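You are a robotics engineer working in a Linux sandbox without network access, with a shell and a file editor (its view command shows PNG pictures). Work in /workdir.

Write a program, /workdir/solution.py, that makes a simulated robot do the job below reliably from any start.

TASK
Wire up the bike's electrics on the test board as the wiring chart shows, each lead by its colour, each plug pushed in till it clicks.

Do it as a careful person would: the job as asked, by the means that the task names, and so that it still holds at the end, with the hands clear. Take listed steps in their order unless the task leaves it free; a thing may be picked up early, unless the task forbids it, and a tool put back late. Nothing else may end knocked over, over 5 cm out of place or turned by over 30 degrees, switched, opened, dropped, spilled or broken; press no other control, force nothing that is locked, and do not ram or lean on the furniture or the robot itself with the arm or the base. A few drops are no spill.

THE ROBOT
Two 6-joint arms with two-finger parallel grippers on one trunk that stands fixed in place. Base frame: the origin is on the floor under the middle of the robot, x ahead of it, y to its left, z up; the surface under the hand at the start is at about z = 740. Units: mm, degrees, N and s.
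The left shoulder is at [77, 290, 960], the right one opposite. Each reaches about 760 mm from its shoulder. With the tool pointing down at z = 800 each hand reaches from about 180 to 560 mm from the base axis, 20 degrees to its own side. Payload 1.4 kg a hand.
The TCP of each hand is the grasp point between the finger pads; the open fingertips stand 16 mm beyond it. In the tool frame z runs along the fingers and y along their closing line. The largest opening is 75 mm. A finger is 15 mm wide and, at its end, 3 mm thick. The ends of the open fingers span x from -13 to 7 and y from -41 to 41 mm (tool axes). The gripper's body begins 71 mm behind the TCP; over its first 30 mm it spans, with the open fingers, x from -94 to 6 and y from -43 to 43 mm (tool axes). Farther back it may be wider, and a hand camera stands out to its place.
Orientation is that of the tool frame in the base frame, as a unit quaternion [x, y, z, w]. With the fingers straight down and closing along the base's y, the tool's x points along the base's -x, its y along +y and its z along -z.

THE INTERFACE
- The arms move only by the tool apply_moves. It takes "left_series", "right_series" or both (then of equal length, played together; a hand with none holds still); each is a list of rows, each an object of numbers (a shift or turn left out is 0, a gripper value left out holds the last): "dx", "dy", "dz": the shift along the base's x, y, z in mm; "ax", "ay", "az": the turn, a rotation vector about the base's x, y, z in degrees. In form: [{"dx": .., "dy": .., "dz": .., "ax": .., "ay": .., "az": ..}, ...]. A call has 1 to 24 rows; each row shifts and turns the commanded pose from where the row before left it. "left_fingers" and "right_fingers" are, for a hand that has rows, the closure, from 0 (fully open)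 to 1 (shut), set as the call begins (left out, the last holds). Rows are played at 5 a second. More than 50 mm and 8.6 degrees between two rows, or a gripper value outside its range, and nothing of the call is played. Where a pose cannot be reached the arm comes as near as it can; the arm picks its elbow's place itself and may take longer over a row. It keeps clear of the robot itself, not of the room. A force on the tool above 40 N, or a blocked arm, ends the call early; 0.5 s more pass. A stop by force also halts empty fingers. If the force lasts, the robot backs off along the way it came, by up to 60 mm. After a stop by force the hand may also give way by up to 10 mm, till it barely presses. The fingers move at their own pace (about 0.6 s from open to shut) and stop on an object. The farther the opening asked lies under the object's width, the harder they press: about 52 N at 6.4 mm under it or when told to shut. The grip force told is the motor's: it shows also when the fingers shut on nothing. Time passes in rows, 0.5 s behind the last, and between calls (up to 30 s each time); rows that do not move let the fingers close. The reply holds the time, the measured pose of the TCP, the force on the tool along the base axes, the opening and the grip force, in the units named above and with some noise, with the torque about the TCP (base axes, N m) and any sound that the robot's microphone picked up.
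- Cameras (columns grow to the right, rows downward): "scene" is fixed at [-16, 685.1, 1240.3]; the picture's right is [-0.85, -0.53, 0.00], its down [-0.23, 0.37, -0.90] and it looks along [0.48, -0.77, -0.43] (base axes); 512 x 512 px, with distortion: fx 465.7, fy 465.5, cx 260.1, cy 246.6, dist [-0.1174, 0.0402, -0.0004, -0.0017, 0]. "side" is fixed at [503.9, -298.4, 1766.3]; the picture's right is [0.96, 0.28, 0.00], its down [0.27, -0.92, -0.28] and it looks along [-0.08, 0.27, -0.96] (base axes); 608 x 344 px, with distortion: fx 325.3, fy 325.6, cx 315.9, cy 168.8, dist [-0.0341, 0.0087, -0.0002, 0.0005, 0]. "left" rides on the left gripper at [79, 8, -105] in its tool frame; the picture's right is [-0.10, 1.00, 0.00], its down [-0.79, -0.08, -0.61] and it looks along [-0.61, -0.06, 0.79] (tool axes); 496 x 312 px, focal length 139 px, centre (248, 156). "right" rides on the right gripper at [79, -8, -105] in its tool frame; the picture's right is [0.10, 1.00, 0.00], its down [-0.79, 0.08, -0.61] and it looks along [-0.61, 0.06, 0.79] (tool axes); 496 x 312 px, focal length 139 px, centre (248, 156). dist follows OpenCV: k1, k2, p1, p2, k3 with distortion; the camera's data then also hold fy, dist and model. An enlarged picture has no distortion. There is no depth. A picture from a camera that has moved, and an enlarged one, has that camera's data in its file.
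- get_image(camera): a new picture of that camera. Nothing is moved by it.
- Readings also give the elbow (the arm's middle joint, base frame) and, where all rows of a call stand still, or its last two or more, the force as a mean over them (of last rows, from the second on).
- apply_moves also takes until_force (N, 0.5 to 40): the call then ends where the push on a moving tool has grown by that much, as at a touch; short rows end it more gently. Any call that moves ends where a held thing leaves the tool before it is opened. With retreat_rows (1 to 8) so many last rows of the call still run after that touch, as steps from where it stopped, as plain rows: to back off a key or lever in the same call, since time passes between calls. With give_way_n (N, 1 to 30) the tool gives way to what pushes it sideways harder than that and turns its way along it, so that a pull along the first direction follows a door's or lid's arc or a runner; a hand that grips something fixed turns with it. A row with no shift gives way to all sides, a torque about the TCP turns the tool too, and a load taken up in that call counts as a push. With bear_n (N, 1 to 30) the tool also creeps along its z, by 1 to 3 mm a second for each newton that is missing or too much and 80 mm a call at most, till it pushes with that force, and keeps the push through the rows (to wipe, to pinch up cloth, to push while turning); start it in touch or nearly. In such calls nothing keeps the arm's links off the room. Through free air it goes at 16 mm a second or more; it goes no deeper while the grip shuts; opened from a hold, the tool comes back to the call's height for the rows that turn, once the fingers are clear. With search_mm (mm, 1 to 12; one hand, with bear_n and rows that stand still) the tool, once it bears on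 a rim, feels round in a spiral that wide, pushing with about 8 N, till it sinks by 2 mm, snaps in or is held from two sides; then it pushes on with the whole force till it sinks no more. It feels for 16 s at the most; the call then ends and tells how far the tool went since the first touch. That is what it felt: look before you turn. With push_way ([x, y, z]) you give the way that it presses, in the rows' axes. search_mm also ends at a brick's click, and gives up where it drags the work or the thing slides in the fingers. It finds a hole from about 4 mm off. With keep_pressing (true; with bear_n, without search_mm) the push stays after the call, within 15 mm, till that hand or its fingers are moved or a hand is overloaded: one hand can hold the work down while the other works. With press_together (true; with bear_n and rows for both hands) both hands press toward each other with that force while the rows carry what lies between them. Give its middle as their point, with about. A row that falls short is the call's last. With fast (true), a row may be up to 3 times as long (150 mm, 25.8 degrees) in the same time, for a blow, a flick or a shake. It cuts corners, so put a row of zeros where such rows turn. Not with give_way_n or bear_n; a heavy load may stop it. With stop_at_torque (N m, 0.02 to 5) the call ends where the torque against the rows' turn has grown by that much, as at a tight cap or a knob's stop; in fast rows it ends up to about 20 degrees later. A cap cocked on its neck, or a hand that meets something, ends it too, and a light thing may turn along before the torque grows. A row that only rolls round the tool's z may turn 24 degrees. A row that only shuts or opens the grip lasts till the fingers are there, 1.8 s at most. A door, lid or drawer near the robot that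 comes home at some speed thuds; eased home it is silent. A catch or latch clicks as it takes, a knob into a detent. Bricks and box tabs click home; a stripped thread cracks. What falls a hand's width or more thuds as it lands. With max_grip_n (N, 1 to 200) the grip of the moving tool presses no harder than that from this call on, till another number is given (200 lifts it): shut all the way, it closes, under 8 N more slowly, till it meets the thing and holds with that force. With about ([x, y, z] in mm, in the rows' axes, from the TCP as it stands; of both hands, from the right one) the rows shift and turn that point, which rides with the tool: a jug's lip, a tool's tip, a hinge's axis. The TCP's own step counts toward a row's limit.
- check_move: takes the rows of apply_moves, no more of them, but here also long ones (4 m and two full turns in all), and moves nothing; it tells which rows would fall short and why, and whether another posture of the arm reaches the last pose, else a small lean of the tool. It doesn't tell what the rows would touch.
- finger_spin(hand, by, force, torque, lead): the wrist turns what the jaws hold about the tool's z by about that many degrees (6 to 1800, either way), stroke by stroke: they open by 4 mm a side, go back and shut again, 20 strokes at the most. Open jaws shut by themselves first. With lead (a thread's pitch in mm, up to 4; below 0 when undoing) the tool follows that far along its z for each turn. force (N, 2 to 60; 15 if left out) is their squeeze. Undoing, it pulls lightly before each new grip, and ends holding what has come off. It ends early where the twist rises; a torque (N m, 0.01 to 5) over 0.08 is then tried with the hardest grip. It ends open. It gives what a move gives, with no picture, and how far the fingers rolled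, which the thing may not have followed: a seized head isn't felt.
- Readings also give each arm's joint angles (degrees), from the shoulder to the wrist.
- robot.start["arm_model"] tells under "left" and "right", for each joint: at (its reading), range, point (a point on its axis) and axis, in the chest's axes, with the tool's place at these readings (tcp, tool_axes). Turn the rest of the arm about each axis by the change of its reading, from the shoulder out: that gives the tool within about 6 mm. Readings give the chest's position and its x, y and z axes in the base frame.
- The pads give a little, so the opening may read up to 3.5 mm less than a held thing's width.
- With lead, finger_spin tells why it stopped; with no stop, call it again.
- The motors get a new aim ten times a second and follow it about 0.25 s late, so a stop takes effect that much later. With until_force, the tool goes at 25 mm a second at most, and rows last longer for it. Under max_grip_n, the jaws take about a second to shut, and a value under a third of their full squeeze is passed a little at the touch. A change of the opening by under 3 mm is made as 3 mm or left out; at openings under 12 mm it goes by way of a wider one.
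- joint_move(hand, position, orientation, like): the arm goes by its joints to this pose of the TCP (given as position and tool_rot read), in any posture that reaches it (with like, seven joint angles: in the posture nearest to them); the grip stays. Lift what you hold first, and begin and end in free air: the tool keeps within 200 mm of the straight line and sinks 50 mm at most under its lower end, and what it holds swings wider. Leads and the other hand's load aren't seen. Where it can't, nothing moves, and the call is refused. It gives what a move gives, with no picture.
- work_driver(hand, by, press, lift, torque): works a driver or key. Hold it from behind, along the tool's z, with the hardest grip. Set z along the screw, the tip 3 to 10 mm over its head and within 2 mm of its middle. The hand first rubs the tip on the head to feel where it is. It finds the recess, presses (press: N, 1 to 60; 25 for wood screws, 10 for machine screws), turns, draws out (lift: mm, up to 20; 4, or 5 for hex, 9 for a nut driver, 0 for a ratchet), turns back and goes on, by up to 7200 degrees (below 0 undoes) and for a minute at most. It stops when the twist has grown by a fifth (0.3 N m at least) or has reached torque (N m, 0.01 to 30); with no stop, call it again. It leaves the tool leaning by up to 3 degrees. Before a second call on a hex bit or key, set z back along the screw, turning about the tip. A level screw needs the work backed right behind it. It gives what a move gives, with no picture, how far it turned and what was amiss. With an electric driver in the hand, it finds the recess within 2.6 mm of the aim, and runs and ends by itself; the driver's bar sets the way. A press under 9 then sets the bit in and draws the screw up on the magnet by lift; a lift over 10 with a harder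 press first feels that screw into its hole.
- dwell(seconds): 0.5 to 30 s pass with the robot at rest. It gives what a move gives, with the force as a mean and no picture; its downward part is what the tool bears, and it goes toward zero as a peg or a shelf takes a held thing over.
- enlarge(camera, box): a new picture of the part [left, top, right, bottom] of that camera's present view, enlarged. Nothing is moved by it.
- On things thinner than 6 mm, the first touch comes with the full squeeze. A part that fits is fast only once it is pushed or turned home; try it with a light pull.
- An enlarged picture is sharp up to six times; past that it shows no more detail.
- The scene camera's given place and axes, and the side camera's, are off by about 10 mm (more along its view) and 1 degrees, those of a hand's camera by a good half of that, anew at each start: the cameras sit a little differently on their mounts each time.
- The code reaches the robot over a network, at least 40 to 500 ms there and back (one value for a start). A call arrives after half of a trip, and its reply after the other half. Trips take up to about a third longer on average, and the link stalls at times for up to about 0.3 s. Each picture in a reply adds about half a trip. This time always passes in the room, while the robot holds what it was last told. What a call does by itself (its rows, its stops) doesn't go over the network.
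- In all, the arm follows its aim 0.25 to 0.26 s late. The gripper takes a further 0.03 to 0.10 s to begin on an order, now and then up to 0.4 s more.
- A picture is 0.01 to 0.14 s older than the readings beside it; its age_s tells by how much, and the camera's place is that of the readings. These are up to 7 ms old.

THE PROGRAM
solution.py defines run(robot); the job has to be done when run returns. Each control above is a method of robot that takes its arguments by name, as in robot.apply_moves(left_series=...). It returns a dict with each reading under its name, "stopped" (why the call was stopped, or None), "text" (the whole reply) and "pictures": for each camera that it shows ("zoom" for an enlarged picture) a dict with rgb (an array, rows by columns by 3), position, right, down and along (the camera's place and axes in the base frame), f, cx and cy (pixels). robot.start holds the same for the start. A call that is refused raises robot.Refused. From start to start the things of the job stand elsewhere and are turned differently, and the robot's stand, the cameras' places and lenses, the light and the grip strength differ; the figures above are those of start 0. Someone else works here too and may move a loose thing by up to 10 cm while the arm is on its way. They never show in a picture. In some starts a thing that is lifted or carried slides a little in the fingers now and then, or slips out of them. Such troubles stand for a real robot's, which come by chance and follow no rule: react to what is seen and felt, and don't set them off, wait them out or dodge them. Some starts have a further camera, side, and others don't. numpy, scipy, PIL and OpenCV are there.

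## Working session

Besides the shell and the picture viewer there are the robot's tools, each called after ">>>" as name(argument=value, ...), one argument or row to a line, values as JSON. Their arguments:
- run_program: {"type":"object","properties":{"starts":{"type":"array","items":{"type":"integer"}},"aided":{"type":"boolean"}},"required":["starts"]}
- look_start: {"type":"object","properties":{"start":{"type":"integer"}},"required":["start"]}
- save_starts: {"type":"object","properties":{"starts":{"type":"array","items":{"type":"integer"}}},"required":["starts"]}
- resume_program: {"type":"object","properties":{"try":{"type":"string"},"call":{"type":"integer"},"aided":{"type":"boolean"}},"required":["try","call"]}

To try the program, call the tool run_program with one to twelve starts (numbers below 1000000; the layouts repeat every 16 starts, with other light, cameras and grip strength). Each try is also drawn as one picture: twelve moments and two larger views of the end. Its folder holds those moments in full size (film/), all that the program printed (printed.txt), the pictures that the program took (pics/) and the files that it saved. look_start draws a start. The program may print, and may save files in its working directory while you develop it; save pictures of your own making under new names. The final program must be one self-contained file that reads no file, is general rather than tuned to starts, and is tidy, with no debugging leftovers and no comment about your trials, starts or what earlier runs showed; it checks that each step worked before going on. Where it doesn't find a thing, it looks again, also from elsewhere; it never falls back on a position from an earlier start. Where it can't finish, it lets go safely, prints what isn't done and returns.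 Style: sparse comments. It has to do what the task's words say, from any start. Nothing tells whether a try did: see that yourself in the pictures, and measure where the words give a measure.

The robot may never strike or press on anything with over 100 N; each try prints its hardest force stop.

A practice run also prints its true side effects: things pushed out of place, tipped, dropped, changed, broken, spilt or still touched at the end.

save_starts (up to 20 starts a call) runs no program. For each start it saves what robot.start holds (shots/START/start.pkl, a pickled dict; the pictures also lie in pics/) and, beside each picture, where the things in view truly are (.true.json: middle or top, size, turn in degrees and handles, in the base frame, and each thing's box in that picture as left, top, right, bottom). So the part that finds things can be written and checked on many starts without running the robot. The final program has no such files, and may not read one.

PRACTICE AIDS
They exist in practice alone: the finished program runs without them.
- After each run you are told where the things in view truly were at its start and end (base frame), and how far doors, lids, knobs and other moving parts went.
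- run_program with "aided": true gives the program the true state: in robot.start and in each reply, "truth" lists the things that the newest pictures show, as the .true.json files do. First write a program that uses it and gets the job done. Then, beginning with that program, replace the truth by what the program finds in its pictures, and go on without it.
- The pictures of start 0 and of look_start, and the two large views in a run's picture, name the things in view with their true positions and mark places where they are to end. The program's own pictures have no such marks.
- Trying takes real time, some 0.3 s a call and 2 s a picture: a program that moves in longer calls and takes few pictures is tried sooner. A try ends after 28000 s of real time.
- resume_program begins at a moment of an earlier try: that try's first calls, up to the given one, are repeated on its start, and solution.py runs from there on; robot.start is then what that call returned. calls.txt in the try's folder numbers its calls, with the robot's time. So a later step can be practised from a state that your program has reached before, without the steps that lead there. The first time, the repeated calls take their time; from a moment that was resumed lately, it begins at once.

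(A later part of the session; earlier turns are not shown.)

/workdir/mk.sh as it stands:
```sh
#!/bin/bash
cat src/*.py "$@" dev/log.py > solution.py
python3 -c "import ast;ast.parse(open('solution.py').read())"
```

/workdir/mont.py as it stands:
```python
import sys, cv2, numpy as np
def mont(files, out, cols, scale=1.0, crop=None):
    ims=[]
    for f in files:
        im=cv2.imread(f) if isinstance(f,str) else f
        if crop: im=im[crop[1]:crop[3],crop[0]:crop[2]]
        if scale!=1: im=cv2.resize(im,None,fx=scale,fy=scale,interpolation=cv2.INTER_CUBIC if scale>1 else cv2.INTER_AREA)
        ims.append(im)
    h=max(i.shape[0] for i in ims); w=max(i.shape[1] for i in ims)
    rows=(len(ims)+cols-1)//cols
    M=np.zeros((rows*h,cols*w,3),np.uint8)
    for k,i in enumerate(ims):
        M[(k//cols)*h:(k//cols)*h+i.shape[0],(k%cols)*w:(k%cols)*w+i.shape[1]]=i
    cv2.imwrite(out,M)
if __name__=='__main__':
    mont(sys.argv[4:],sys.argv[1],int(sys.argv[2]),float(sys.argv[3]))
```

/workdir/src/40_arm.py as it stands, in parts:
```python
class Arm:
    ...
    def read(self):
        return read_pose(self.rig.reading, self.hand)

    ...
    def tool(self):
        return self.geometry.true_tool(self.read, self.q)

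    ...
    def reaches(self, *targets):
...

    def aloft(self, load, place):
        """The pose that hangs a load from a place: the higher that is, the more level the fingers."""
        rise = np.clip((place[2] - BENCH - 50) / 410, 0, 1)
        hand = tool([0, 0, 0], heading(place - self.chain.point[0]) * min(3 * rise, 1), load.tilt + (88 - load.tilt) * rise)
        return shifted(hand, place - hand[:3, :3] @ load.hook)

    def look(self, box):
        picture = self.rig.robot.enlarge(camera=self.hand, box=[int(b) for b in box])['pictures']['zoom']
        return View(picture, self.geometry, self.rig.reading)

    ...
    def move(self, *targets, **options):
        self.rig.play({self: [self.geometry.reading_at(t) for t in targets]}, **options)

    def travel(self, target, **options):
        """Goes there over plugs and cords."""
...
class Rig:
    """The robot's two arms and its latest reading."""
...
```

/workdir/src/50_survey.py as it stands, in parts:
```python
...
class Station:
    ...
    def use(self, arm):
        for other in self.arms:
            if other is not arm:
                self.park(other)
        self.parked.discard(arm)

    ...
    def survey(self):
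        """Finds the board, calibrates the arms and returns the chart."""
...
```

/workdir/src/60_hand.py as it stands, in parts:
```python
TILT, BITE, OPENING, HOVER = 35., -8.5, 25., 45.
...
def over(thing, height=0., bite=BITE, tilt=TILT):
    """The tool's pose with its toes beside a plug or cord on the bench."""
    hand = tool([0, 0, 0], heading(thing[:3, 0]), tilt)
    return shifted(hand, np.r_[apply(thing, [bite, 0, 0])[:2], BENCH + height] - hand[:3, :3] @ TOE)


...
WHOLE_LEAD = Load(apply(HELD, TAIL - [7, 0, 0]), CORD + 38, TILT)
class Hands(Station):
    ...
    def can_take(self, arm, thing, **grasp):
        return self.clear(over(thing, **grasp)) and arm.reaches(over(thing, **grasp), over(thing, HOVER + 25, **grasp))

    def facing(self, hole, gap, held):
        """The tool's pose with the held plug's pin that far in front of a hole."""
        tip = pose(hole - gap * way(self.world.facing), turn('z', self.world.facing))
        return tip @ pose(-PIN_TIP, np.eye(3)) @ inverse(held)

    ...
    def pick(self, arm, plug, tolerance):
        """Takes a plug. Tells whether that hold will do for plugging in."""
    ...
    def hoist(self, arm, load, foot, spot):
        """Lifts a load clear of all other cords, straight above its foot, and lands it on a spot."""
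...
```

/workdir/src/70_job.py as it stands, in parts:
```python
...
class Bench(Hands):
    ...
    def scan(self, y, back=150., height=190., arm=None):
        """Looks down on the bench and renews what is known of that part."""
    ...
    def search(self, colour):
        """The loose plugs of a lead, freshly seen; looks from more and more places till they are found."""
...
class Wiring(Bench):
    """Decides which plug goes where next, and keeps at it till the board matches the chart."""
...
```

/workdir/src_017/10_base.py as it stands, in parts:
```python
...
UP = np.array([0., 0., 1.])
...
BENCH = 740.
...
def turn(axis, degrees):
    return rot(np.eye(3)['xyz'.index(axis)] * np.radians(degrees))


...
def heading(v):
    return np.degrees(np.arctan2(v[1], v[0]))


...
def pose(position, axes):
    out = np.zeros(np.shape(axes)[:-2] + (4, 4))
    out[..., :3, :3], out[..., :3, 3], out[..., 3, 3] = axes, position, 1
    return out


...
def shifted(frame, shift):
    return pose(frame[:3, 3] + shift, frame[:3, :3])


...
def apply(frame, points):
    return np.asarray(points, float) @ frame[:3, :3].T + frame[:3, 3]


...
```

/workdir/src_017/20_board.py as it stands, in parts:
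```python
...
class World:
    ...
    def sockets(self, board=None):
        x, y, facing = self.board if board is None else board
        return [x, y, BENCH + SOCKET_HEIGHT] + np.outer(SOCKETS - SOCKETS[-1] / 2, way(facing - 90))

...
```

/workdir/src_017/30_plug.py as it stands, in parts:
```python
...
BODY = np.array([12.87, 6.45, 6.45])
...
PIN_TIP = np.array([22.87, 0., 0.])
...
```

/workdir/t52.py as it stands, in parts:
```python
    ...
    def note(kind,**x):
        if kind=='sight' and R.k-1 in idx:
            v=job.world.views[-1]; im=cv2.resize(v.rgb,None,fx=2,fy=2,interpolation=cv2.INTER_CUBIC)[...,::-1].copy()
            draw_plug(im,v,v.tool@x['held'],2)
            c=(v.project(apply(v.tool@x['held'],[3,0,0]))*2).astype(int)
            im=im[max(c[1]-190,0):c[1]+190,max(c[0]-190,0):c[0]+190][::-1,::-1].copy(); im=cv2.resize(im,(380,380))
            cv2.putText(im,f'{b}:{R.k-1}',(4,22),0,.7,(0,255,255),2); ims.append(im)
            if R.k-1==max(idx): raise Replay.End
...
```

View /workdir/v/a.png

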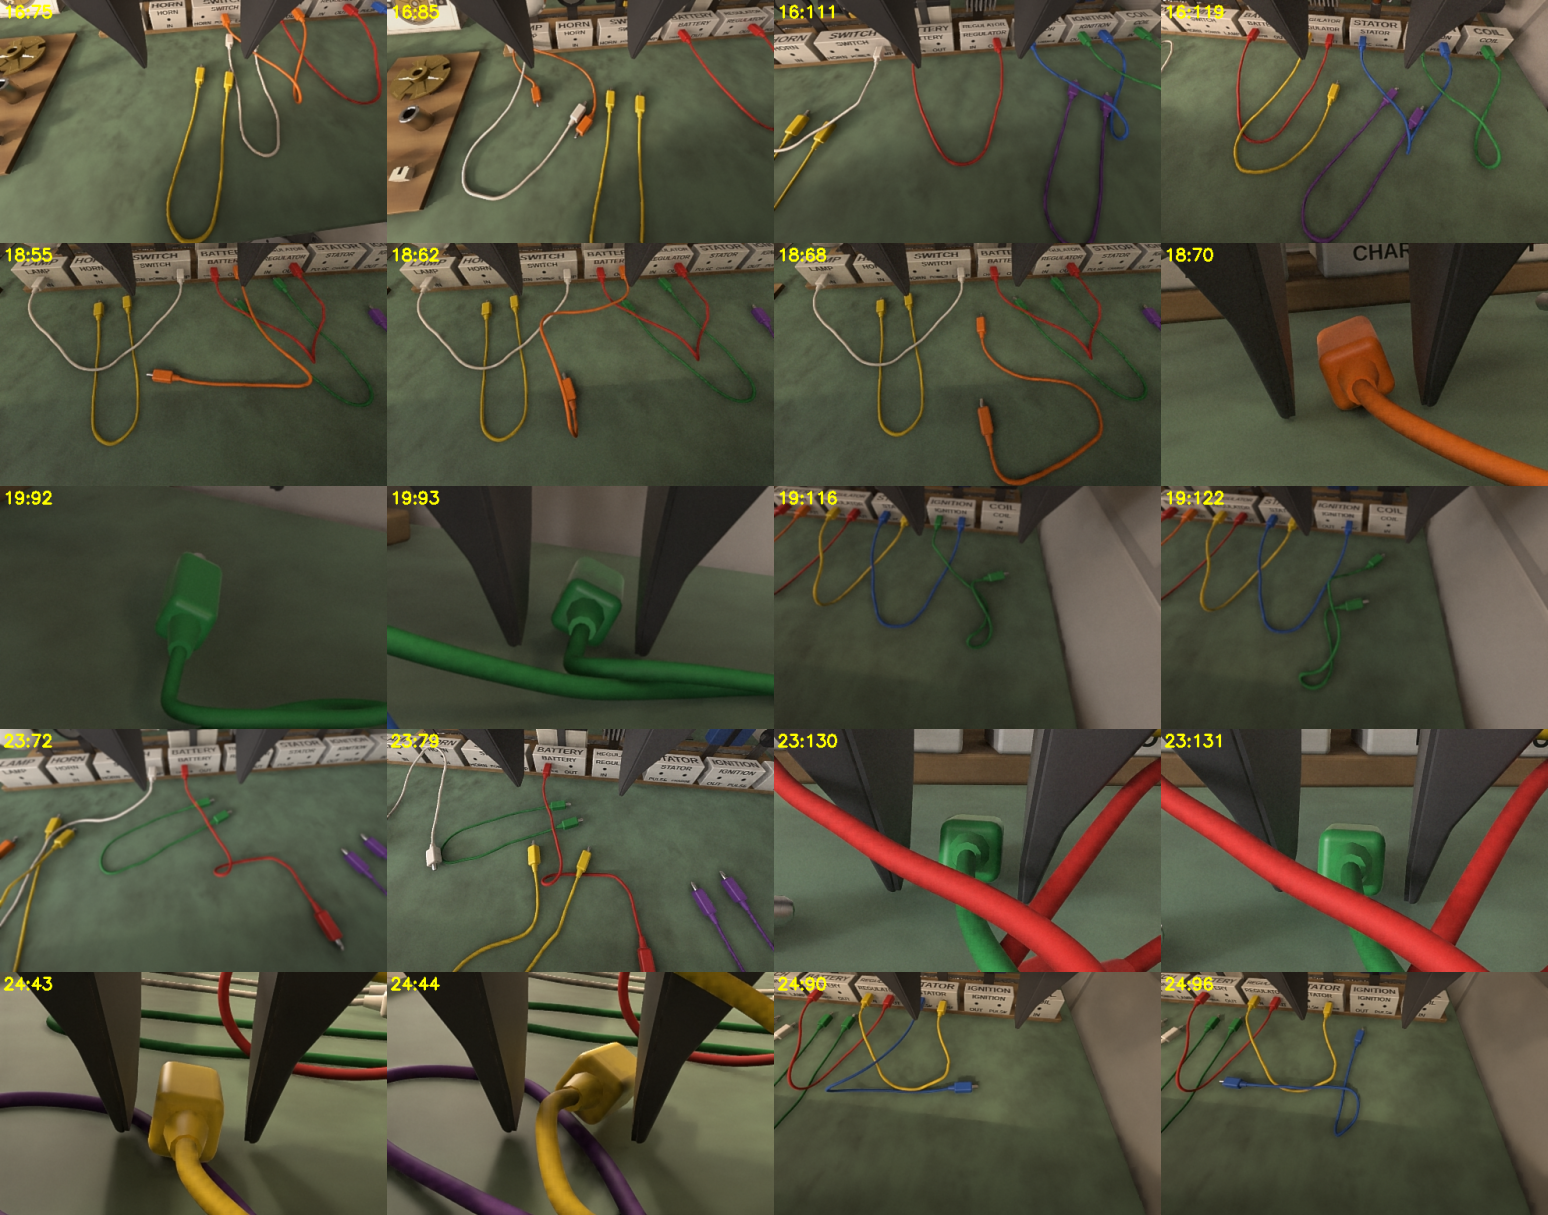

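```bash
cd /workdir
cat > t55.py <<'EOF'
import pickle,sys,numpy as np
def track(d,col,y):
    L=pickle.load(open(f'runs/{d}/log.pkl','rb')); n=0; last=None
    for e in L[1:]:
        if e[0]=='note': continue
        n+=1
        if e[2].get('heard') and 'pop' in str(e[2]['heard']): print('  ',n,e[2]['heard'])
        T=e[2].get('truth') or []
        for t in T:
            if t['name'].startswith(col) and 'plug' in t['name'] and abs(t['centre'][1]-y)<4 and t['centre'][2]>770:
                if last is None or abs(t['centre'][0]-last)>.6: print(d,n,t['name'],t['centre'],t.get('yaw')); last=t['centre'][0]
track('032_start24','yellow',-183); track('032_start18','red',-79)
EOF
python3 t55.py; python3 - <<'EOF'
from lib import *
W,V=pickle.load(open('surv/w0.pkl','rb')); st=pickle.load(open('surv/0.pkl','rb'))[0][2]
class F: start=st
R=Rig(F); R.wall=-526
print(np.degrees(R.arms[1].chain.range).round())
a=R.arms[1]
for x in(340,380,420,460):
    o=[]
    for y in(-420,-340,-260,-180,-100,-20,60,140):
        ok=[h for h in range(-180,180,10) if a.reaches(over(pose([x,y,746],turn('z',h))),over(pose([x,y,746],turn('z',h)),70))]
        o.append(f'{y}:{min(ok)}..{max(ok)}({len(ok)})' if ok else f'{y}:-')
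    print(x,' '.join(o))
for x in(400,450):
    o=[]
    for y in(-420,-340,-260,-180,-100,-20,60,140):
        def P(h,z):
            hand=tool([0,0,0],h,35+53*(z-790)/410); return shifted(hand,np.array([x,y,z])-hand[:3,:3]@WHOLE_LEAD.hook)
        ok=[h for h in range(-180,180,10) if a.reaches(P(h,1168),P(h,1220))]
        o.append(f'{y}:{min(ok)}..{max(ok)}({len(ok)})' if ok else f'{y}:-')
    print('high',x,' '.join(o))
EOF
```

```text
032_start24 106 yellow plug [270.0, -183.0, 1010.0] -156.0
032_start24 258 yellow plug [407.0, -182.0, 802.0] 92.0
032_start24 259 yellow plug [437.0, -184.0, 778.0] 91.0
032_start24 260 yellow plug [442.0, -182.0, 779.0] 91.0
032_start24 262 yellow plug [457.0, -183.0, 778.0] 91.0
032_start24 263 yellow plug [460.0, -183.0, 778.0] 91.0
032_start24 264 yellow plug [466.0, -183.0, 779.0] 91.0
032_start24 265 yellow plug [467.0, -184.0, 778.0] 91.0
032_start24 266 yellow plug [470.0, -184.0, 778.0] 91.0
032_start24 267 yellow plug [472.0, -184.0, 778.0] 91.0
032_start24 268 yellow plug [479.0, -183.0, 778.0] 90.0
032_start24 313 yellow plug [475.0, -183.0, 777.0] 89.0
   428 pop
032_start18 110 red plug [381.0, -77.0, 847.0] 114.0
032_start18 189 red plug [406.0, -77.0, 804.0] 91.0
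032_start18 190 red plug [434.0, -81.0, 779.0] 91.0
032_start18 191 red plug [441.0, -77.0, 778.0] 91.0
032_start18 193 red plug [454.0, -80.0, 781.0] 91.0
032_start18 194 red plug [458.0, -77.0, 778.0] 91.0
032_start18 195 red plug [461.0, -78.0, 778.0] 91.0
032_start18 196 red plug [463.0, -79.0, 778.0] 91.0
032_start18 197 red plug [467.0, -77.0, 778.0] 91.0
032_start18 198 red plug [470.0, -78.0, 778.0] 90.0
032_start18 199 red plug [474.0, -78.0, 778.0] 91.0
032_start18 200 red plug [479.0, -78.0, 777.0] 90.0
   290 pop
   576 pop
032_start18 576 red plug [478.0, -77.0, 782.0] 88.0
032_start18 578 red plug [477.0, -78.0, 778.0] 91.0
[[-148.  173.]
 [ -88.  118.]
 [   2.  175.]
 [ -88.   88.]
 [   2.  178.]
 [-118.  118.]]
340 -420:-110..10(12) -340:-100..80(17) -260:-80..100(17) -180:-70..110(17) -100:-60..130(18) -20:-50..140(18) 60:-40..150(18) 140:-20..140(15)
380 -420:-110..10(13) -340:-100..80(19) -260:-80..100(19) -180:-70..110(19) -100:-60..130(20) -20:-50..140(20) 60:-40..140(19) 140:-20..130(16)
420 -420:-110..10(13) -340:-100..90(20) -260:-90..100(20) -180:-70..110(19) -100:-60..120(19) -20:-60..130(20) 60:-40..130(18) 140:-10..110(13)
460 -420:-110..20(14) -340:-100..90(20) -260:-90..100(20) -180:-80..110(20) -100:-70..120(20) -20:-50..120(18) 60:-30..120(16) 140:0..100(11)
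high 400 -420:-70..10(9) -340:-60..40(11) -260:-40..60(11) -180:-30..70(11) -100:-20..80(11) -20:-20..90(12) 60:-10..100(12) 140:0..110(12)
high 450 -420:-70..10(9) -340:-60..40(11) -260:-50..60(12) -180:-40..70(12) -100:-30..80(12) -20:-20..90(12) 60:-20..100(13) 140:0..90(10)
```

```bash
cd /workdir && python3 - <<'EOF'
def sub(path, old, new):
    s=open(path).read()
    assert s.count(old)==1, (path, old[:50], s.count(old))
    open(path,'w').write(s.replace(old,new))
A='src/40_arm.py'
s=open(A).read()
a=s.index('    def aloft(self'); b=s.index('    def look(self')
s=s[:a]+'''    def bearing(self, place):
        return heading(place - self.chain.point[0])

    def aloft(self, load, place, swerve=0.):
        """The pose that hangs a load from a place: the higher that is, the more level the fingers."""
        rise = np.clip((place[2] - BENCH - 50) / 410, 0, 1)
        hand = tool([0, 0, 0], (self.bearing(place) + swerve) * min(3 * rise, 1), load.tilt + (88 - load.tilt) * rise)
        return shifted(hand, place - hand[:3, :3] @ load.hook)

'''+s[b:]
open(A,'w').write(s)
EOF
cat > dev/x6.py <<'EOF'

CAP = 400
def landing2(job, arm, load, spot, twisted, reach=170):
    foot, back = apply(spot, PIN_TIP + [8, 0, -BODY[2]]), -spot[:3, 0]
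    wish = np.clip(heading(spot[:3, 0]) + 90 * arm.side - arm.bearing(foot), -52, 52) * twisted
    def stations(swerve, *steps):
        return [arm.aloft(load, foot + far * back + (load.length + high) * UP, swerve) for far, high in steps]
    for swerve in wish * np.array([1, .85, .7, .4, 0]):
        descent = stations(swerve, (-12, 55), (0, 0))
        if arm.reaches(*descent):
            for run in reach * np.array([1, .88, .76, .64]):
                drag = stations(swerve, (.55 * (run + 10), -.45 * run), (run + 10, -run))
                if arm.reaches(*drag[::-1]):
                    return descent + drag, arm.bearing(foot) + swerve, run
    return None, 0, 0
def run(robot):
    job = Wiring(robot); job.chart = job.survey()
    for y in job.world.sockets()[[8, 2], 1]: job.scan(y)
    left = int(abs(job.world.board[1]) / 25) % 2
    colour, arm, socket = ('white', job.arms[0], 2) if left else ('red', job.arms[1], 8)
    plugs = job.search(colour)
    plug = min((p for p in plugs if job.can_take(arm, p.pose)), key=lambda p: p.crowding)
    job.use(arm); job.pick(arm, plug, 3)
    hole = job.world.sockets()[socket]; foot = plug.pose[:3, 3]
    for name, h, twisted, off, reach in [('A', 0, 0, 100, 170), ('B', 45, 1, 120, 170), ('C', 70, 1, 150, 170), ('D', 25, 1, 100, 170), ('E', 45, 0, 120, 170), ('F', 45, 1, 170, 170), ('G', 45, 1, 80, 170), ('H', 45, 1, 120, 110)] * 2:
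        spot = pose([hole[0] - 100, hole[1] - arm.side * off, BENCH + BODY[2]], turn('z', -arm.side * h))
        path, psi, run_ = landing2(job, arm, WHOLE_LEAD, spot, twisted, reach)
        if path is None: continue
        job.landing = lambda *a: path
        try:
            job.hoist(arm, WHOLE_LEAD, foot, spot)
            t0 = job.rig.reading['truth']
            arm.travel(shifted(job.facing(hole, 60, job.held), 25 * UP), pace=25, still=0)
            arm.move(job.facing(hole, 6, job.held), pace=15, still=4)
            t1 = job.rig.reading['truth']
            robot.get_image(camera='scene')
            note('exp', name=name, spot=spot, psi=psi, run=run_, colour=colour, side=arm.side, hole=hole, t0=t0, t1=t1)
            arm.move(job.facing(hole, 40, job.held), pace=15)
        except Trouble as t:
            note('trouble', colour=colour, text=str(t))
        foot = spot[:3, 3]
EOF
./mk.sh dev/x6.py
```

```text
(no output)
```

>>> run_program(
  starts=[0,1,2,3,4,6],
  aided=true,
)

```text
start 0: the program ran to its end; ended at 349 s after 158 calls; force stops 0; side effects: loom white lead b is still touched; picture: runs/033_start0/film.png
truly, at the start (base frame, mm): white lead middle [337.0, 112.0, 742.0]; white plug middle [452.0, 122.0, 746.0], turned -103.0 degrees; white plug middle [441.0, 75.0, 746.0], turned -103.0 degrees; purple lead middle [289.0, -199.0, 742.0]; purple plug middle [393.0, -244.0, 746.0], turned -128.0 degrees; purple plug middle [363.0, -283.0, 746.0], turned -120.0 degrees; orange lead middle [279.0, 268.0, 743.0]; orange plug middle [389.0, 295.0, 746.0], turned -87.0 degrees; orange plug middle [384.0, 278.0, 746.0], turned -71.0 degrees; red lead middle [257.0, -178.0, 744.0]; red plug middle [359.0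, -145.0, 746.0], turned -92.0 degrees; red plug middle [374.0, -199.0, 747.0], turned -90.0 degrees; yellow lead middle [266.0, 199.0, 742.0]; yellow plug middle [378.0, 189.0, 746.0], turned -104.0 degrees; yellow plug middle [364.0, 143.0, 746.0], turned -109.0 degrees; blue lead middle [333.0, -325.0, 742.0]
truly, at the end (base frame, mm): white lead middle [306.0, 137.0, 764.0]; white plug middle [372.0, 33.0, 746.0], turned 58.0 degrees; white plug middle [429.0, 173.0, 776.0], turned -89.0 degrees; purple lead middle [289.0, -199.0, 742.0]; purple plug middle [393.0, -244.0, 746.0], turned -128.0 degrees; purple plug middle [363.0, -283.0, 746.0], turned -120.0 degrees; orange lead middle [279.0, 268.0, 743.0]; orange plug middle [389.0, 295.0, 746.0], turned -87.0 degrees; orange plug middle [384.0, 278.0, 746.0], turned -71.0 degrees; red lead middle [257.0, -178.0, 744.0]; red plug middle [359.0, -145.0, 746.0], turned -92.0 degrees; red plug middle [374.0, -199.0, 747.0], turned -90.0 degrees; yellow lead middle [266.0, 200.0, 742.0]; yellow plug middle [378.0, 189.0, 746.0], turned -105.0 degrees; yellow plug middle [364.0, 143.0, 746.0], turned -109.0 degrees; blue lead middle [333.0, -325.0, 742.0]

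start 1: the program ran to its end; ended at 399 s after 157 calls; force stops 0; side effects: loom white lead a is still touched; picture: runs/033_start1/film.png
truly, at the start (base frame, mm): white lead middle [330.0, 78.0, 742.0]; white plug middle [443.0, 66.0, 746.0], turned -108.0 degrees; white plug middle [428.0, 20.0, 746.0], turned -108.0 degrees; purple lead middle [253.0, -332.0, 741.0]; purple plug middle [360.0, -289.0, 746.0], turned -78.0 degrees; purple plug middle [362.0, -333.0, 747.0], turned -75.0 degrees; orange lead middle [347.0, 297.0, 742.0]; orange plug middle [460.0, 296.0, 746.0], turned -103.0 degrees; orange plug middle [449.0, 249.0, 746.0], turned -103.0 degrees; red lead middle [285.0, -168.0, 743.0]; red plug middle [381.0, -159.0, 747.0], turned -111.0 degrees; red plug middle [406.0, -205.0, 746.0], turned -95.0 degrees; yellow lead middle [336.0, 180.0, 742.0]; yellow plug middle [447.0, 201.0, 746.0], turned -91.0 degrees; yellow plug middle [446.0, 153.0, 746.0], turned -91.0 degrees; blue lead middle [337.0, -384.0, 743.0]
truly, at the end (base frame, mm): white lead middle [353.0, 102.0, 750.0]; white plug middle [480.0, 121.0, 773.0], turned -90.0 degrees; white plug middle [418.0, -4.0, 746.0], turned -127.0 degrees; purple lead middle [253.0, -332.0, 741.0]; purple plug middle [360.0, -289.0, 746.0], turned -78.0 degrees; purple plug middle [362.0, -333.0, 747.0], turned -75.0 degrees; orange lead middle [347.0, 297.0, 742.0]; orange plug middle [460.0, 296.0, 746.0], turned -103.0 degrees; orange plug middle [449.0, 249.0, 746.0], turned -103.0 degrees; red lead middle [285.0, -168.0, 743.0]; red plug middle [381.0, -159.0, 747.0], turned -111.0 degrees; red plug middle [406.0, -205.0, 746.0], turned -95.0 degrees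; yellow lead middle [336.0, 180.0, 742.0]; yellow plug middle [447.0, 201.0, 746.0], turned -91.0 degrees; yellow plug middle [446.0, 153.0, 746.0], turned -91.0 degrees; blue lead middle [337.0, -384.0, 743.0]

start 2: the program ran to its end; ended at 365 s after 158 calls; force stops 0; side effects: loom red lead a is still touched; picture: runs/033_start2/film.png
truly, at the start (base frame, mm): white lead middle [311.0, 81.0, 742.0]; white plug middle [419.0, 113.0, 746.0], turned -86.0 degrees; white plug middle [423.0, 65.0, 746.0], turned -86.0 degrees; purple lead middle [275.0, -198.0, 742.0]; purple plug middle [387.0, -187.0, 746.0], turned -97.0 degrees; purple plug middle [382.0, -235.0, 746.0], turned -97.0 degrees; orange lead middle [320.0, 379.0, 742.0]; orange plug middle [430.0, 407.0, 746.0], turned -88.0 degrees; orange plug middle [432.0, 359.0, 746.0], turned -88.0 degrees; red lead middle [335.0, -38.0, 743.0]; red plug middle [448.0, -53.0, 746.0], turned -104.0 degrees; red plug middle [431.0, -97.0, 746.0], turned -110.0 degrees; yellow lead middle [336.0, 229.0, 742.0]; yellow plug middle [437.0, 279.0, 746.0], turned -76.0 degrees; yellow plug middle [449.0, 232.0, 746.0], turned -76.0 degrees; blue lead middle [304.0, -280.0, 742.0]
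truly, at the end (base frame, mm): white lead middle [311.0, 80.0, 742.0]; white plug middle [419.0, 112.0, 746.0], turned -84.0 degrees; white plug middle [423.0, 65.0, 746.0], turned -85.0 degrees; purple lead middle [275.0, -198.0, 742.0]; purple plug middle [387.0, -187.0, 746.0], turned -97.0 degrees; purple plug middle [382.0, -235.0, 746.0], turned -97.0 degrees; orange lead middle [320.0, 379.0, 742.0]; orange plug middle [430.0, 407.0, 746.0], turned -88.0 degrees; orange plug middle [432.0, 359.0, 746.0], turned -88.0 degrees; red lead middle [308.0, -56.0, 759.0]; red plug middle [424.0, -80.0, 771.0], turned -90.0 degrees; red plug middle [365.0, 47.0, 748.0], turned 73.0 degrees; yellow lead middle [336.0, 229.0, 742.0]; yellow plug middle [437.0, 279.0, 746.0], turned -76.0 degrees; yellow plug middle [449.0, 232.0, 746.0], turned -76.0 degrees; blue lead middle [304.0, -280.0, 742.0]

start 3: the program ran to its end; ended at 365 s after 160 calls; force stops 0; side effects: loom red lead b is still touched; picture: runs/033_start3/film.png
truly, at the start (base frame, mm): white lead middle [333.0, 119.0, 742.0]; white plug middle [447.0, 116.0, 746.0], turned -104.0 degrees; white plug middle [435.0, 70.0, 746.0], turned -104.0 degrees; purple lead middle [289.0, -325.0, 743.0]; purple plug middle [368.0, -244.0, 746.0], turned -57.0 degrees; purple plug middle [395.0, -284.0, 747.0], turned -57.0 degrees; orange lead middle [372.0, 310.0, 742.0]; orange plug middle [483.0, 342.0, 746.0], turned -86.0 degrees; orange plug middle [481.0, 293.0, 746.0], turned -84.0 degrees; red lead middle [327.0, -129.0, 742.0]; red plug middle [440.0, -131.0, 746.0], turned -103.0 degrees; red plug middle [430.0, -178.0, 746.0], turned -103.0 degrees; yellow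 lead middle [320.0, 233.0, 742.0]; yellow plug middle [425.0, 220.0, 746.0], turned -110.0 degrees; yellow plug middle [423.0, 178.0, 746.0], turned -115.0 degrees; blue lead middle [370.0, -375.0, 742.0]
truly, at the end (base frame, mm): white lead middle [333.0, 119.0, 742.0]; white plug middle [447.0, 116.0, 746.0], turned -104.0 degrees; white plug middle [435.0, 70.0, 746.0], turned -104.0 degrees; purple lead middle [289.0, -325.0, 743.0]; purple plug middle [368.0, -244.0, 746.0], turned -57.0 degrees; purple plug middle [395.0, -284.0, 747.0], turned -57.0 degrees; orange lead middle [372.0, 310.0, 742.0]; orange plug middle [483.0, 342.0, 746.0], turned -86.0 degrees; orange plug middle [481.0, 293.0, 746.0], turned -84.0 degrees; red lead middle [359.0, -101.0, 758.0]; red plug middle [431.0, 6.0, 751.0], turned 37.0 degrees; red plug middle [479.0, -132.0, 775.0], turned -91.0 degrees; yellow lead middle [320.0, 233.0, 742.0]; yellow plug middle [425.0, 220.0, 746.0], turned -110.0 degrees; yellow plug middle [423.0, 178.0, 746.0], turned -115.0 degrees; blue lead middle [370.0, -375.0, 742.0]

start 4: the program ran to its end; ended at 402 s after 162 calls; force stops 0; side effects: loom white lead b is still touched; picture: runs/033_start4/film.png
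truly, at the start (base frame, mm): white lead middle [296.0, -27.0, 742.0]; white plug middle [402.0, 15.0, 746.0], turned -81.0 degrees; white plug middle [409.0, -32.0, 746.0], turned -81.0 degrees; purple lead middle [257.0, -362.0, 742.0]; purple plug middle [368.0, -340.0, 746.0], turned -91.0 degrees; purple plug middle [367.0, -388.0, 746.0], turned -91.0 degrees; orange lead middle [265.0, 209.0, 742.0]; orange plug middle [377.0, 221.0, 746.0], turned -96.0 degrees; orange plug middle [372.0, 173.0, 746.0], turned -96.0 degrees; red lead middle [316.0, -214.0, 742.0]; red plug middle [429.0, -217.0, 746.0], turned -103.0 degrees; red plug middle [418.0, -263.0, 746.0], turned -103.0 degrees; yellow lead middle [280.0, 129.0, 742.0]; yellow plug middle [393.0, 128.0, 746.0], turned -103.0 degrees; yellow plug middle [382.0, 81.0, 746.0], turned -103.0 degrees; blue lead middle [312.0, -480.0, 742.0]
truly, at the end (base frame, mm): white lead middle [310.0, 67.0, 761.0]; white plug middle [350.0, -38.0, 746.0], turned -176.0 degrees; white plug middle [427.0, 70.0, 775.0], turned -90.0 degrees; purple lead middle [257.0, -362.0, 742.0]; purple plug middle [368.0, -340.0, 746.0], turned -91.0 degrees; purple plug middle [367.0, -388.0, 746.0], turned -91.0 degrees; orange lead middle [265.0, 209.0, 742.0]; orange plug middle [377.0, 221.0, 746.0], turned -96.0 degrees; orange plug middle [372.0, 173.0, 746.0], turned -96.0 degrees; red lead middle [316.0, -214.0, 742.0]; red plug middle [429.0, -217.0, 746.0], turned -103.0 degrees; red plug middle [418.0, -263.0, 746.0], turned -103.0 degrees; yellow lead middle [280.0, 129.0, 742.0]; yellow plug middle [393.0, 128.0, 746.0], turned -103.0 degrees; yellow plug middle [382.0, 81.0, 746.0], turned -103.0 degrees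; blue lead middle [312.0, -480.0, 742.0]

start 6: the program ran to its end; ended at 346 s after 157 calls; force stops 0; side effects: loom white lead a is still touched; picture: runs/033_start6/film.png
truly, at the start (base frame, mm): white lead middle [384.0, -28.0, 742.0]; white plug middle [472.0, 44.0, 746.0], turned -63.0 degrees; white plug middle [494.0, 1.0, 746.0], turned -63.0 degrees; purple lead middle [308.0, -252.0, 742.0]; purple plug middle [414.0, -214.0, 746.0], turned -83.0 degrees; purple plug middle [420.0, -262.0, 746.0], turned -83.0 degrees; orange lead middle [349.0, 329.0, 742.0]; orange plug middle [459.0, 305.0, 746.0], turned -115.0 degrees; orange plug middle [439.0, 261.0, 746.0], turned -115.0 degrees; red lead middle [368.0, -178.0, 742.0]; red plug middle [478.0, -150.0, 746.0], turned -88.0 degrees; red plug middle [479.0, -198.0, 746.0], turned -88.0 degrees; yellow lead middle [355.0, 128.0, 742.0]; yellow plug middle [467.0, 139.0, 746.0], turned -96.0 degrees; yellow plug middle [462.0, 92.0, 746.0], turned -96.0 degrees; blue lead middle [385.0, -382.0, 742.0]
truly, at the end (base frame, mm): white lead middle [365.0, 96.0, 753.0]; white plug middle [481.0, 125.0, 775.0], turned -90.0 degrees; white plug middle [436.0, -22.0, 749.0], turned -136.0 degrees; purple lead middle [308.0, -252.0, 742.0]; purple plug middle [414.0, -214.0, 746.0], turned -83.0 degrees; purple plug middle [420.0, -262.0, 746.0], turned -83.0 degrees; orange lead middle [349.0, 329.0, 742.0]; orange plug middle [459.0, 305.0, 746.0], turned -115.0 degrees; orange plug middle [439.0, 261.0, 746.0], turned -115.0 degrees; red lead middle [368.0, -178.0, 742.0]; red plug middle [478.0, -150.0, 746.0], turned -88.0 degrees; red plug middle [479.0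, -198.0, 746.0], turned -88.0 degrees; yellow lead middle [355.0, 128.0, 742.0]; yellow plug middle [467.0, 139.0, 746.0], turned -96.0 degrees; yellow plug middle [462.0, 92.0, 746.0], turned -96.0 degrees; blue lead middle [385.0, -382.0, 742.0]
```

```bash
cd /workdir; cat > t56.py <<'EOF'
import pickle,glob,sys,numpy as np,collections
R=collections.defaultdict(list)
for d in sorted(glob.glob(f'runs/{sys.argv[1]}_start*')):
    L=pickle.load(open(d+'/log.pkl','rb'))
    for e in L[1:]:
        if e[0]=='note' and e[1]=='trouble': print(d,e[2])
        if e[0]=='note' and e[1]=='exp':
            x=e[2]; o=[]
            for T in (x['t0'],x['t1']):
                P=[t for t in T if t['name']==x['colour']+' plug']; P=sorted(P,key=lambda t:t['centre'][2])
                if len(P)<2: o.append('?'); continue
                t=P[0]; c=np.array(t['centre'])-x['spot'][:3,3]; sg=-x['side']
                o.append('%4.0f %4.0f z%1.0f y%4.0f'%(c[0],c[1]*sg,c[2],((t['yaw']+90+180)%360-180)*sg))
            lead=[t for t in x['t1'] if t['name']==x['colour']+' lead']
            R[x['name']].append(f"{d[-1]} psi{x['psi']*sg:4.0f} run{x['run']:4.0f} | {o[0]} | {o[1]} | {lead[0]['centre'][2] if lead else 0:.0f}")
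print(t)
for k in R:
    print(k)
    for a,b in zip(R[k][::2],R[k][1::2]): print('  ',a,'    ',b[16:])
EOF
python3 t56.py 033
```

```text
{'name': 'white plug', 'centre': [436.0, -22.0, 749.0], 'size': [13.0, 13.0, 45.0], 'yaw': -136.0, 'tilt': 90, 'foot_top_z': [740.0, 758.0]}
A
   0 psi  34 run 129 |    6  -13 z4 y -86 |    6  -14 z-0 y  92 | 764      9 |    4  -12 z4 y -84 |    4  -12 z-0 y 105 | 765
   1 psi  34 run 170 |  -23  -18 z-0 y-163 |  -18  -31 z-0 y   8 | 751      0 |  -14  -18 z-0 y-166 |  -10  -32 z-0 y   6 | 751
   2 psi  41 run 129 |    6  -14 z7 y-126 |    3  -13 z7 y  60 | 767      9 |   -4   -5 z9 y -96 |   -8   -7 z-0 y 167 | 767
   3 psi  33 run 170 |  -10    1 z-0 y-162 |   -8   -2 z1 y  12 | 752      0 |  -16   -5 z4 y-165 |  -16   -5 z4 y-165 | 762
   4 psi  43 run 150 |    5   -4 z3 y -82 |    8   -5 z-0 y  76 | 765      0 |    3   -4 z4 y -80 |    5   -5 z-0 y  85 | 765
   6 psi  34 run 170 |  -28   -6 z3 y-161 |  -27  -16 z1 y   5 | 754      0 |   -9   -8 z-0 y-161 |   -5  -19 z-0 y   6 | 752
B
   0 psi -13 run 129 |  -19    2 z3 y-166 |  -20    8 z-0 y 149 | 766      9 |  -20    3 z4 y-168 |  -21    8 z-0 y 158 | 766
   1 psi -13 run 170 |  -24    4 z1 y 126 |  -18   -5 z-0 y  32 | 751      0 |  -23    6 z2 y 127 |  -18   -2 z-0 y  32 | 751
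   2 psi  -7 run 129 |  -19   16 z3 y-152 |  -22   16 z2 y 157 | 764      9 |  -25   29 z7 y-128 |  -25   28 z7 y-128 | 766
   3 psi -15 run 170 |  -13   20 z6 y 127 |  -13   20 z6 y 127 | 760      0 |   -8   26 z4 y 130 |   -8   26 z4 y 130 | 758
   4 psi  -5 run 129 |  -18    4 z4 y-154 |  -19    6 z-0 y 129 | 764      9 |  -21    2 z4 y-154 |  -22    4 z-0 y 134 | 765
   6 psi -14 run 170 |  -10   31 z2 y 130 |   -6   26 z3 y  31 | 753      0 |  -10   22 z2 y 127 |  -10   22 z3 y  28 | 753
C
   0 psi  -8 run 170 |  -20   12 z-0 y-139 |  -20   12 z-0 y-139 | 763      0 |  -18   27 z-0 y-135 |  -18   27 z-0 y-135 | 763
   1 psi -10 run 170 |  -19   41 z7 y 166 |  -14   46 z4 y  43 | 754      0 |  -25   42 z7 y 166 |  -23   46 z2 y  43 | 752
   2 psi  -3 run 170 |  -39   11 z2 y-134 |  -39   11 z2 y-134 | 763      0 |  -33   40 z5 y-119 |  -33   40 z5 y-119 | 763
   3 psi -11 run 170 |  -33   12 z2 y 155 |  -26    4 z1 y  47 | 752      0 |  -17   19 z2 y 151 |  -11   11 z1 y  43 | 752
   4 psi  -1 run 170 |  -31   16 z1 y-139 |  -31   16 z-0 y-138 | 763      0 |  -34   13 z-0 y-135 |  -34   13 z-0 y-135 | 764
   6 psi -10 run 170 |  -24   27 z1 y 152 |  -17   23 z-0 y  59 | 752      0 |  -18   35 z1 y 153 |   -8   28 z-0 y  55 | 752
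D
   0 psi -16 run 129 |   -2   12 z3 y-177 |   -2   14 z1 y 139 | 766      9 |   -1   13 z3 y-177 |   -1   16 z-0 y 144 | 767
   1 psi -16 run 150 |  -33   -2 z4 y 109 |  -32   -9 z-0 y  22 | 752      0 |  -21    2 z3 y 107 |  -20   -6 z-0 y  20 | 752
   2 psi -10 run 109 |  -27    3 z6 y-164 |  -29    5 z-0 y-155 | 767      9 |  -29    2 z5 y-164 |  -32    6 z-0 y-167 | 767
   3 psi -18 run 129 |   -9   17 z17 y 110 |   -8    2 z1 y  14 | 752      9 |   -3   17 z17 y 109 |   -2    2 z1 y  13 | 752
   4 psi  -8 run 109 |    1   16 z6 y-165 |   -1   17 z-0 y 115 | 765      9 |   -1   13 z6 y-164 |   -4   15 z-0 y 131 | 765
   6 psi -17 run 129 |  -21   11 z5 y 113 |  -21    9 z1 y  24 | 753      9 |   -8   17 z5 y 113 |   -7    8 z-0 y  23 | 753
E
   0 psi  39 run 129 |   -2   -8 z4 y-145 |   -7   -4 z-0 y 135 | 766      9 |    1   -7 z4 y-145 |   -4   -3 z-0 y 143 | 766
   1 psi  39 run 170 |  -24  -15 z2 y 128 |  -20  -22 z-0 y  27 | 751      0 |  -13   -6 z2 y 127 |  -10  -13 z-0 y  25 | 751
   2 psi  45 run 150 |  -19    3 z3 y -39 |  -20    1 z-0 y  -1 | 764      0 |  -18    3 z3 y -39 |  -19    1 z-0 y 142 | 764
   3 psi  37 run 170 |  -28   -1 z3 y-133 |  -28   -3 z3 y  45 | 752      0 |   -6   -1 z14 y 129 |   -6  -22 z1 y  19 | 752
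   4 psi  47 run 150 |   -8   -1 z3 y-130 |  -16    4 z-0 y 139 | 765      0 |  -11   -2 z4 y-131 |  -17   -0 z-0 y 154 | 766
   6 psi  38 run 170 |   -9   -3 z1 y 126 |   -3  -12 z-0 y  25 | 752      0 |  -11   -3 z1 y 127 |   -4  -12 z-0 y  24 | 752
F
   0 psi  -8 run 129 |  -13   28 z6 y-142 |  -13   28 z6 y-142 | 768      9 |  -31    5 z4 y-161 |  -31    4 z-0 y-140 | 764
   1 psi  -9 run 170 |  -28   23 z7 y 165 |  -31   26 z2 y  45 | 751      0 |  -19   23 z6 y 153 |  -23   26 z2 y  42 | 752
   2 psi  -3 run 129 |  -22   12 z3 y-143 |  -25   12 z1 y 155 | 763      9 |  -35   25 z7 y-128 |  -35   25 z7 y-128 | 764
   3 psi -11 run 170 |  -18   18 z9 y-123 |  -13    8 z1 y  37 | 752      0 |  -12   16 z9 y-119 |   -6    5 z1 y  35 | 752
   4 psi  -1 run 129 |  -25   -1 z4 y-154 |  -28    1 z1 y -34 | 765      9 |  -19   13 z4 y-144 |  -21   12 z-0 y-140 | 763
   6 psi -10 run 170 |   -6   37 z1 y 131 |    2   27 z-0 y  42 | 752      0 |  -23   19 z1 y 133 |  -16   10 z-0 y  40 | 752
G
   0 psi -17 run 129 |  -28   -6 z4 y-174 |  -25    0 z-0 y 118 | 767      9 |  -26   -9 z4 y-175 |  -23   -3 z-0 y 121 | 768
   1 psi -17 run 170 |  -36   -7 z2 y 124 |  -30  -14 z-0 y  23 | 752      0 |  -35   -3 z1 y 126 |  -29   -9 z-0 y  24 | 752
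   2 psi -10 run 129 |  -31    2 z3 y-158 |  -32    6 z-0 y 174 | 769      9 |  -35    0 z3 y-160 |  -36    4 z-0 y 175 | 769
   3 psi -19 run 170 |  -18   17 z4 y 120 |  -18   17 z4 y 120 | 758      0 |  -15   18 z2 y 121 |  -14   19 z1 y  24 | 751
   4 psi  -8 run 129 |  -26  -14 z4 y-163 |  -24   -9 z-0 y 115 | 771      9 |  -30  -14 z4 y-162 |  -28   -9 z-0 y 129 | 772
   6 psi -18 run 170 |  -24    3 z1 y 125 |  -20   -2 z-0 y  21 | 752      0 |  -22    5 z1 y 126 |  -17   -2 z-0 y  21 | 753
H
   0 psi -13 run 110 |   -7   12 z6 y-166 |  -11   17 z-0 y 169 | 764      0 |   -5   12 z6 y-167 |   -7   11 z-0 y-152 | 764
   1 psi -13 run 110 |  -15   13 z7 y 147 |  -14    1 z-0 y  32 | 750      0 |  -31   11 z6 y 148 |  -29    1 z-0 y  37 | 751
   2 psi  -7 run 110 |  -25    9 z5 y-153 |  -28   11 z-0 y-129 | 764      0 |  -22   16 z5 y-153 |  -25   16 z2 y 163 | 764
   3 psi -15 run 110 |  -35   16 z9 y 170 |  -35   16 z9 y 169 | 763      0 |   -9   21 z7 y 147 |  -10   23 z5 y 127 | 759
   4 psi  -5 run 110 |   -6   15 z6 y-154 |   -7   13 z-0 y 133 | 764      0 |  -30   -7 z6 y-159 |  -30   -6 z-0 y 154 | 766
   6 psi -14 run 110 |   -6   24 z6 y 140 |   -8   20 z3 y  42 | 754      0 |    1   39 z6 y 140 |    0   32 z3 y  46 | 754
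```

```bash
cd /workdir && python3 - <<'EOF'
import cv2,glob,json,numpy as np
from mont import mont
ims=[]
for s in (0,4,1):
    f=[x for x in sorted(glob.glob(f'runs/033_start{s}/pics/*scene.png')) if '/000_' not in x][:8]
    for k,x in enumerate(f):
        im=cv2.imread(x)[200:420,60:330]; im=cv2.resize(im,None,fx=1.45,fy=1.45,interpolation=cv2.INTER_CUBIC); cv2.putText(im,f'{s}'+'ABCDEFGH'[k],(4,22),0,.7,(0,255,255),2); ims.append(im)
mont([i for k,i in enumerate(ims) if k%8<4],'v/a.png',4,1)
EOF
```

```text
(no output)
```

View /workdir/v/a.png

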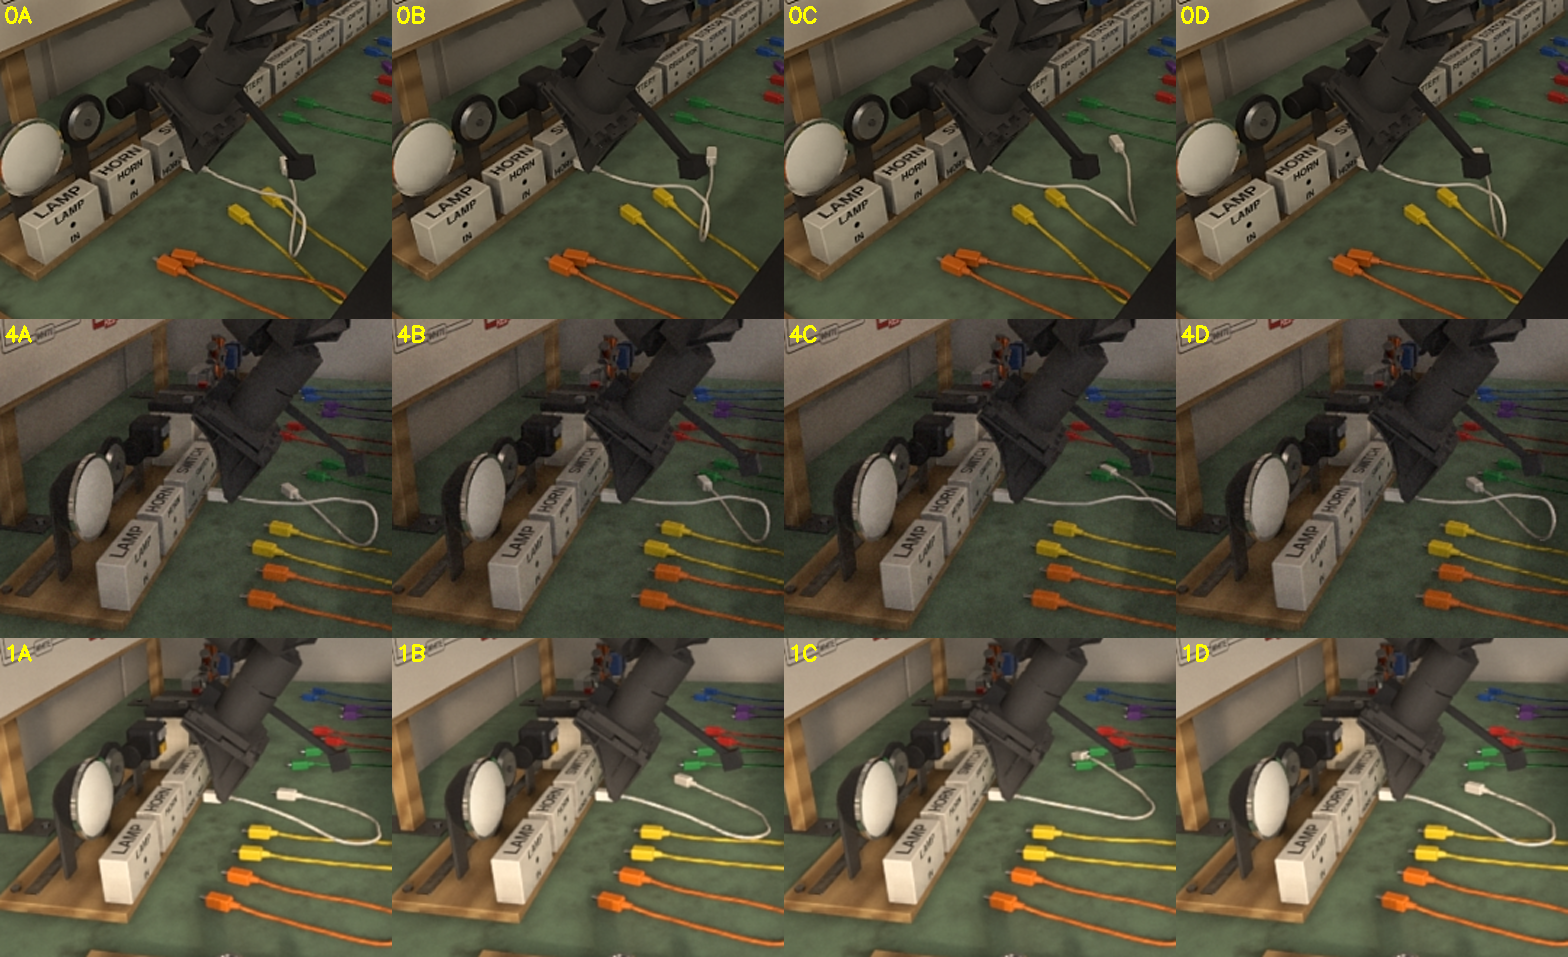

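```bash
cd /workdir && cat > t57.py <<'EOF'
import pickle,glob,sys,numpy as np
from lib import heading,wrap
chart='white purple purple orange white red orange yellow red blue yellow green blue green'.split()
out={True:[],False:[]}
for d in sorted(glob.glob(f'runs/{sys.argv[1]}_start*')):
    L=pickle.load(open(d+'/log.pkl','rb')); seen={}; pend=None; done=set(); plan=None
    for e in L[1:]:
        if e[0]!='note': continue
        t,x=e[1:]
        if t=='scan':
            for c in set(f[0] for f in x['found']): seen[c]=[f[1] for f in x['found'] if f[0]==c and f[2]>.5][:2]
            if pend and pend.get('ok') and seen.get(pend['c']) and any(f[0]==pend['c'] for f in x['found']):
                p=seen[pend['c']][0]; dd=p[:3,3]-pend['spot'][:3,3]; sg=pend['sg']
                out[pend['good']].append('%s%s(%.0f %.0f %.0f°)'%(d[-2:],pend['c'][0],dd[0],dd[1]*sg,heading(p[:3,0])*sg)); pend=None
        if t=='plan': plan=x
        if t=='take':
            pend=None; c=x['colour']
            if plan and plan['colour']==c and c not in done and x['socket'] is not None and len(seen.get(c,[]))==2:
                me=x['plug']; other=max(seen[c],key=lambda p:np.linalg.norm(p[:2,3]-me[:2,3]))
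                left=np.cross(me[:3,0]+other[:3,0],other[:3,3]-me[:3,3])[2]>0
                second=[i for i,n in enumerate(chart) if n==c and i!=x['socket']][0]
                pend=dict(c=c,good=left==(second<x['socket']),spot=plan['spot'],sg=1 if second<x['socket'] else -1)
            plan=None
        if t=='hoisted' and pend: done.add(pend['c'])
        if t=='try' and pend and x['clicked']: pend['ok']=True
for k in out: print('same side' if k else 'crossed',len(out[k]),' '.join(out[k]),'\n')
EOF
python3 t57.py 032
```

```text
same side 27 16r(-49 -13 38°) 16y(-9 -37 8°) 16p(-142 5 108°) 17p(-17 -9 12°) 17o(-61 -27 70°) 17w(-25 28 46°) 18w(-77 22 46°) 19p(-51 22 45°) 19b(-28 -7 24°) 19o(-53 -17 50°) 19w(-20 12 21°) 20y(-52 -11 51°) 20p(-47 7 28°) 20g(-34 3 27°) 20r(-33 -8 24°) 20o(-47 -48 7°) 20w(-67 5 73°) 21r(5 -20 13°) 21o(-53 7 66°) 21w(-40 18 40°) 22g(-52 -3 36°) 22w(-32 -18 32°) 22b(-29 -16 12°) 23b(-11 -19 20°) 24o(-65 -34 39°) 24w(-56 11 62°) 25p(-3 -20 -6°) 

crossed 23 16b(-10 2 63°) 16g(-7 -0 59°) 17y(-58 27 76°) 18r(-4 9 42°) 18p(-34 28 46°) 18b(-11 9 59°) 19r(-6 14 56°) 19y(-35 15 73°) 20b(-6 -3 51°) 21b(-46 -6 84°) 21p(-51 -9 96°) 22r(-8 14 49°) 22y(-64 -28 100°) 22p(-4 -3 5°) 23w(-35 42 51°) 23r(-32 8 87°) 23p(-37 25 32°) 24r(-3 11 45°) 24b(-44 -7 82°) 24g(-42 16 52°) 25b(-44 -19 94°) 25g(-7 -10 52°) 25r(-13 7 57°) 
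```

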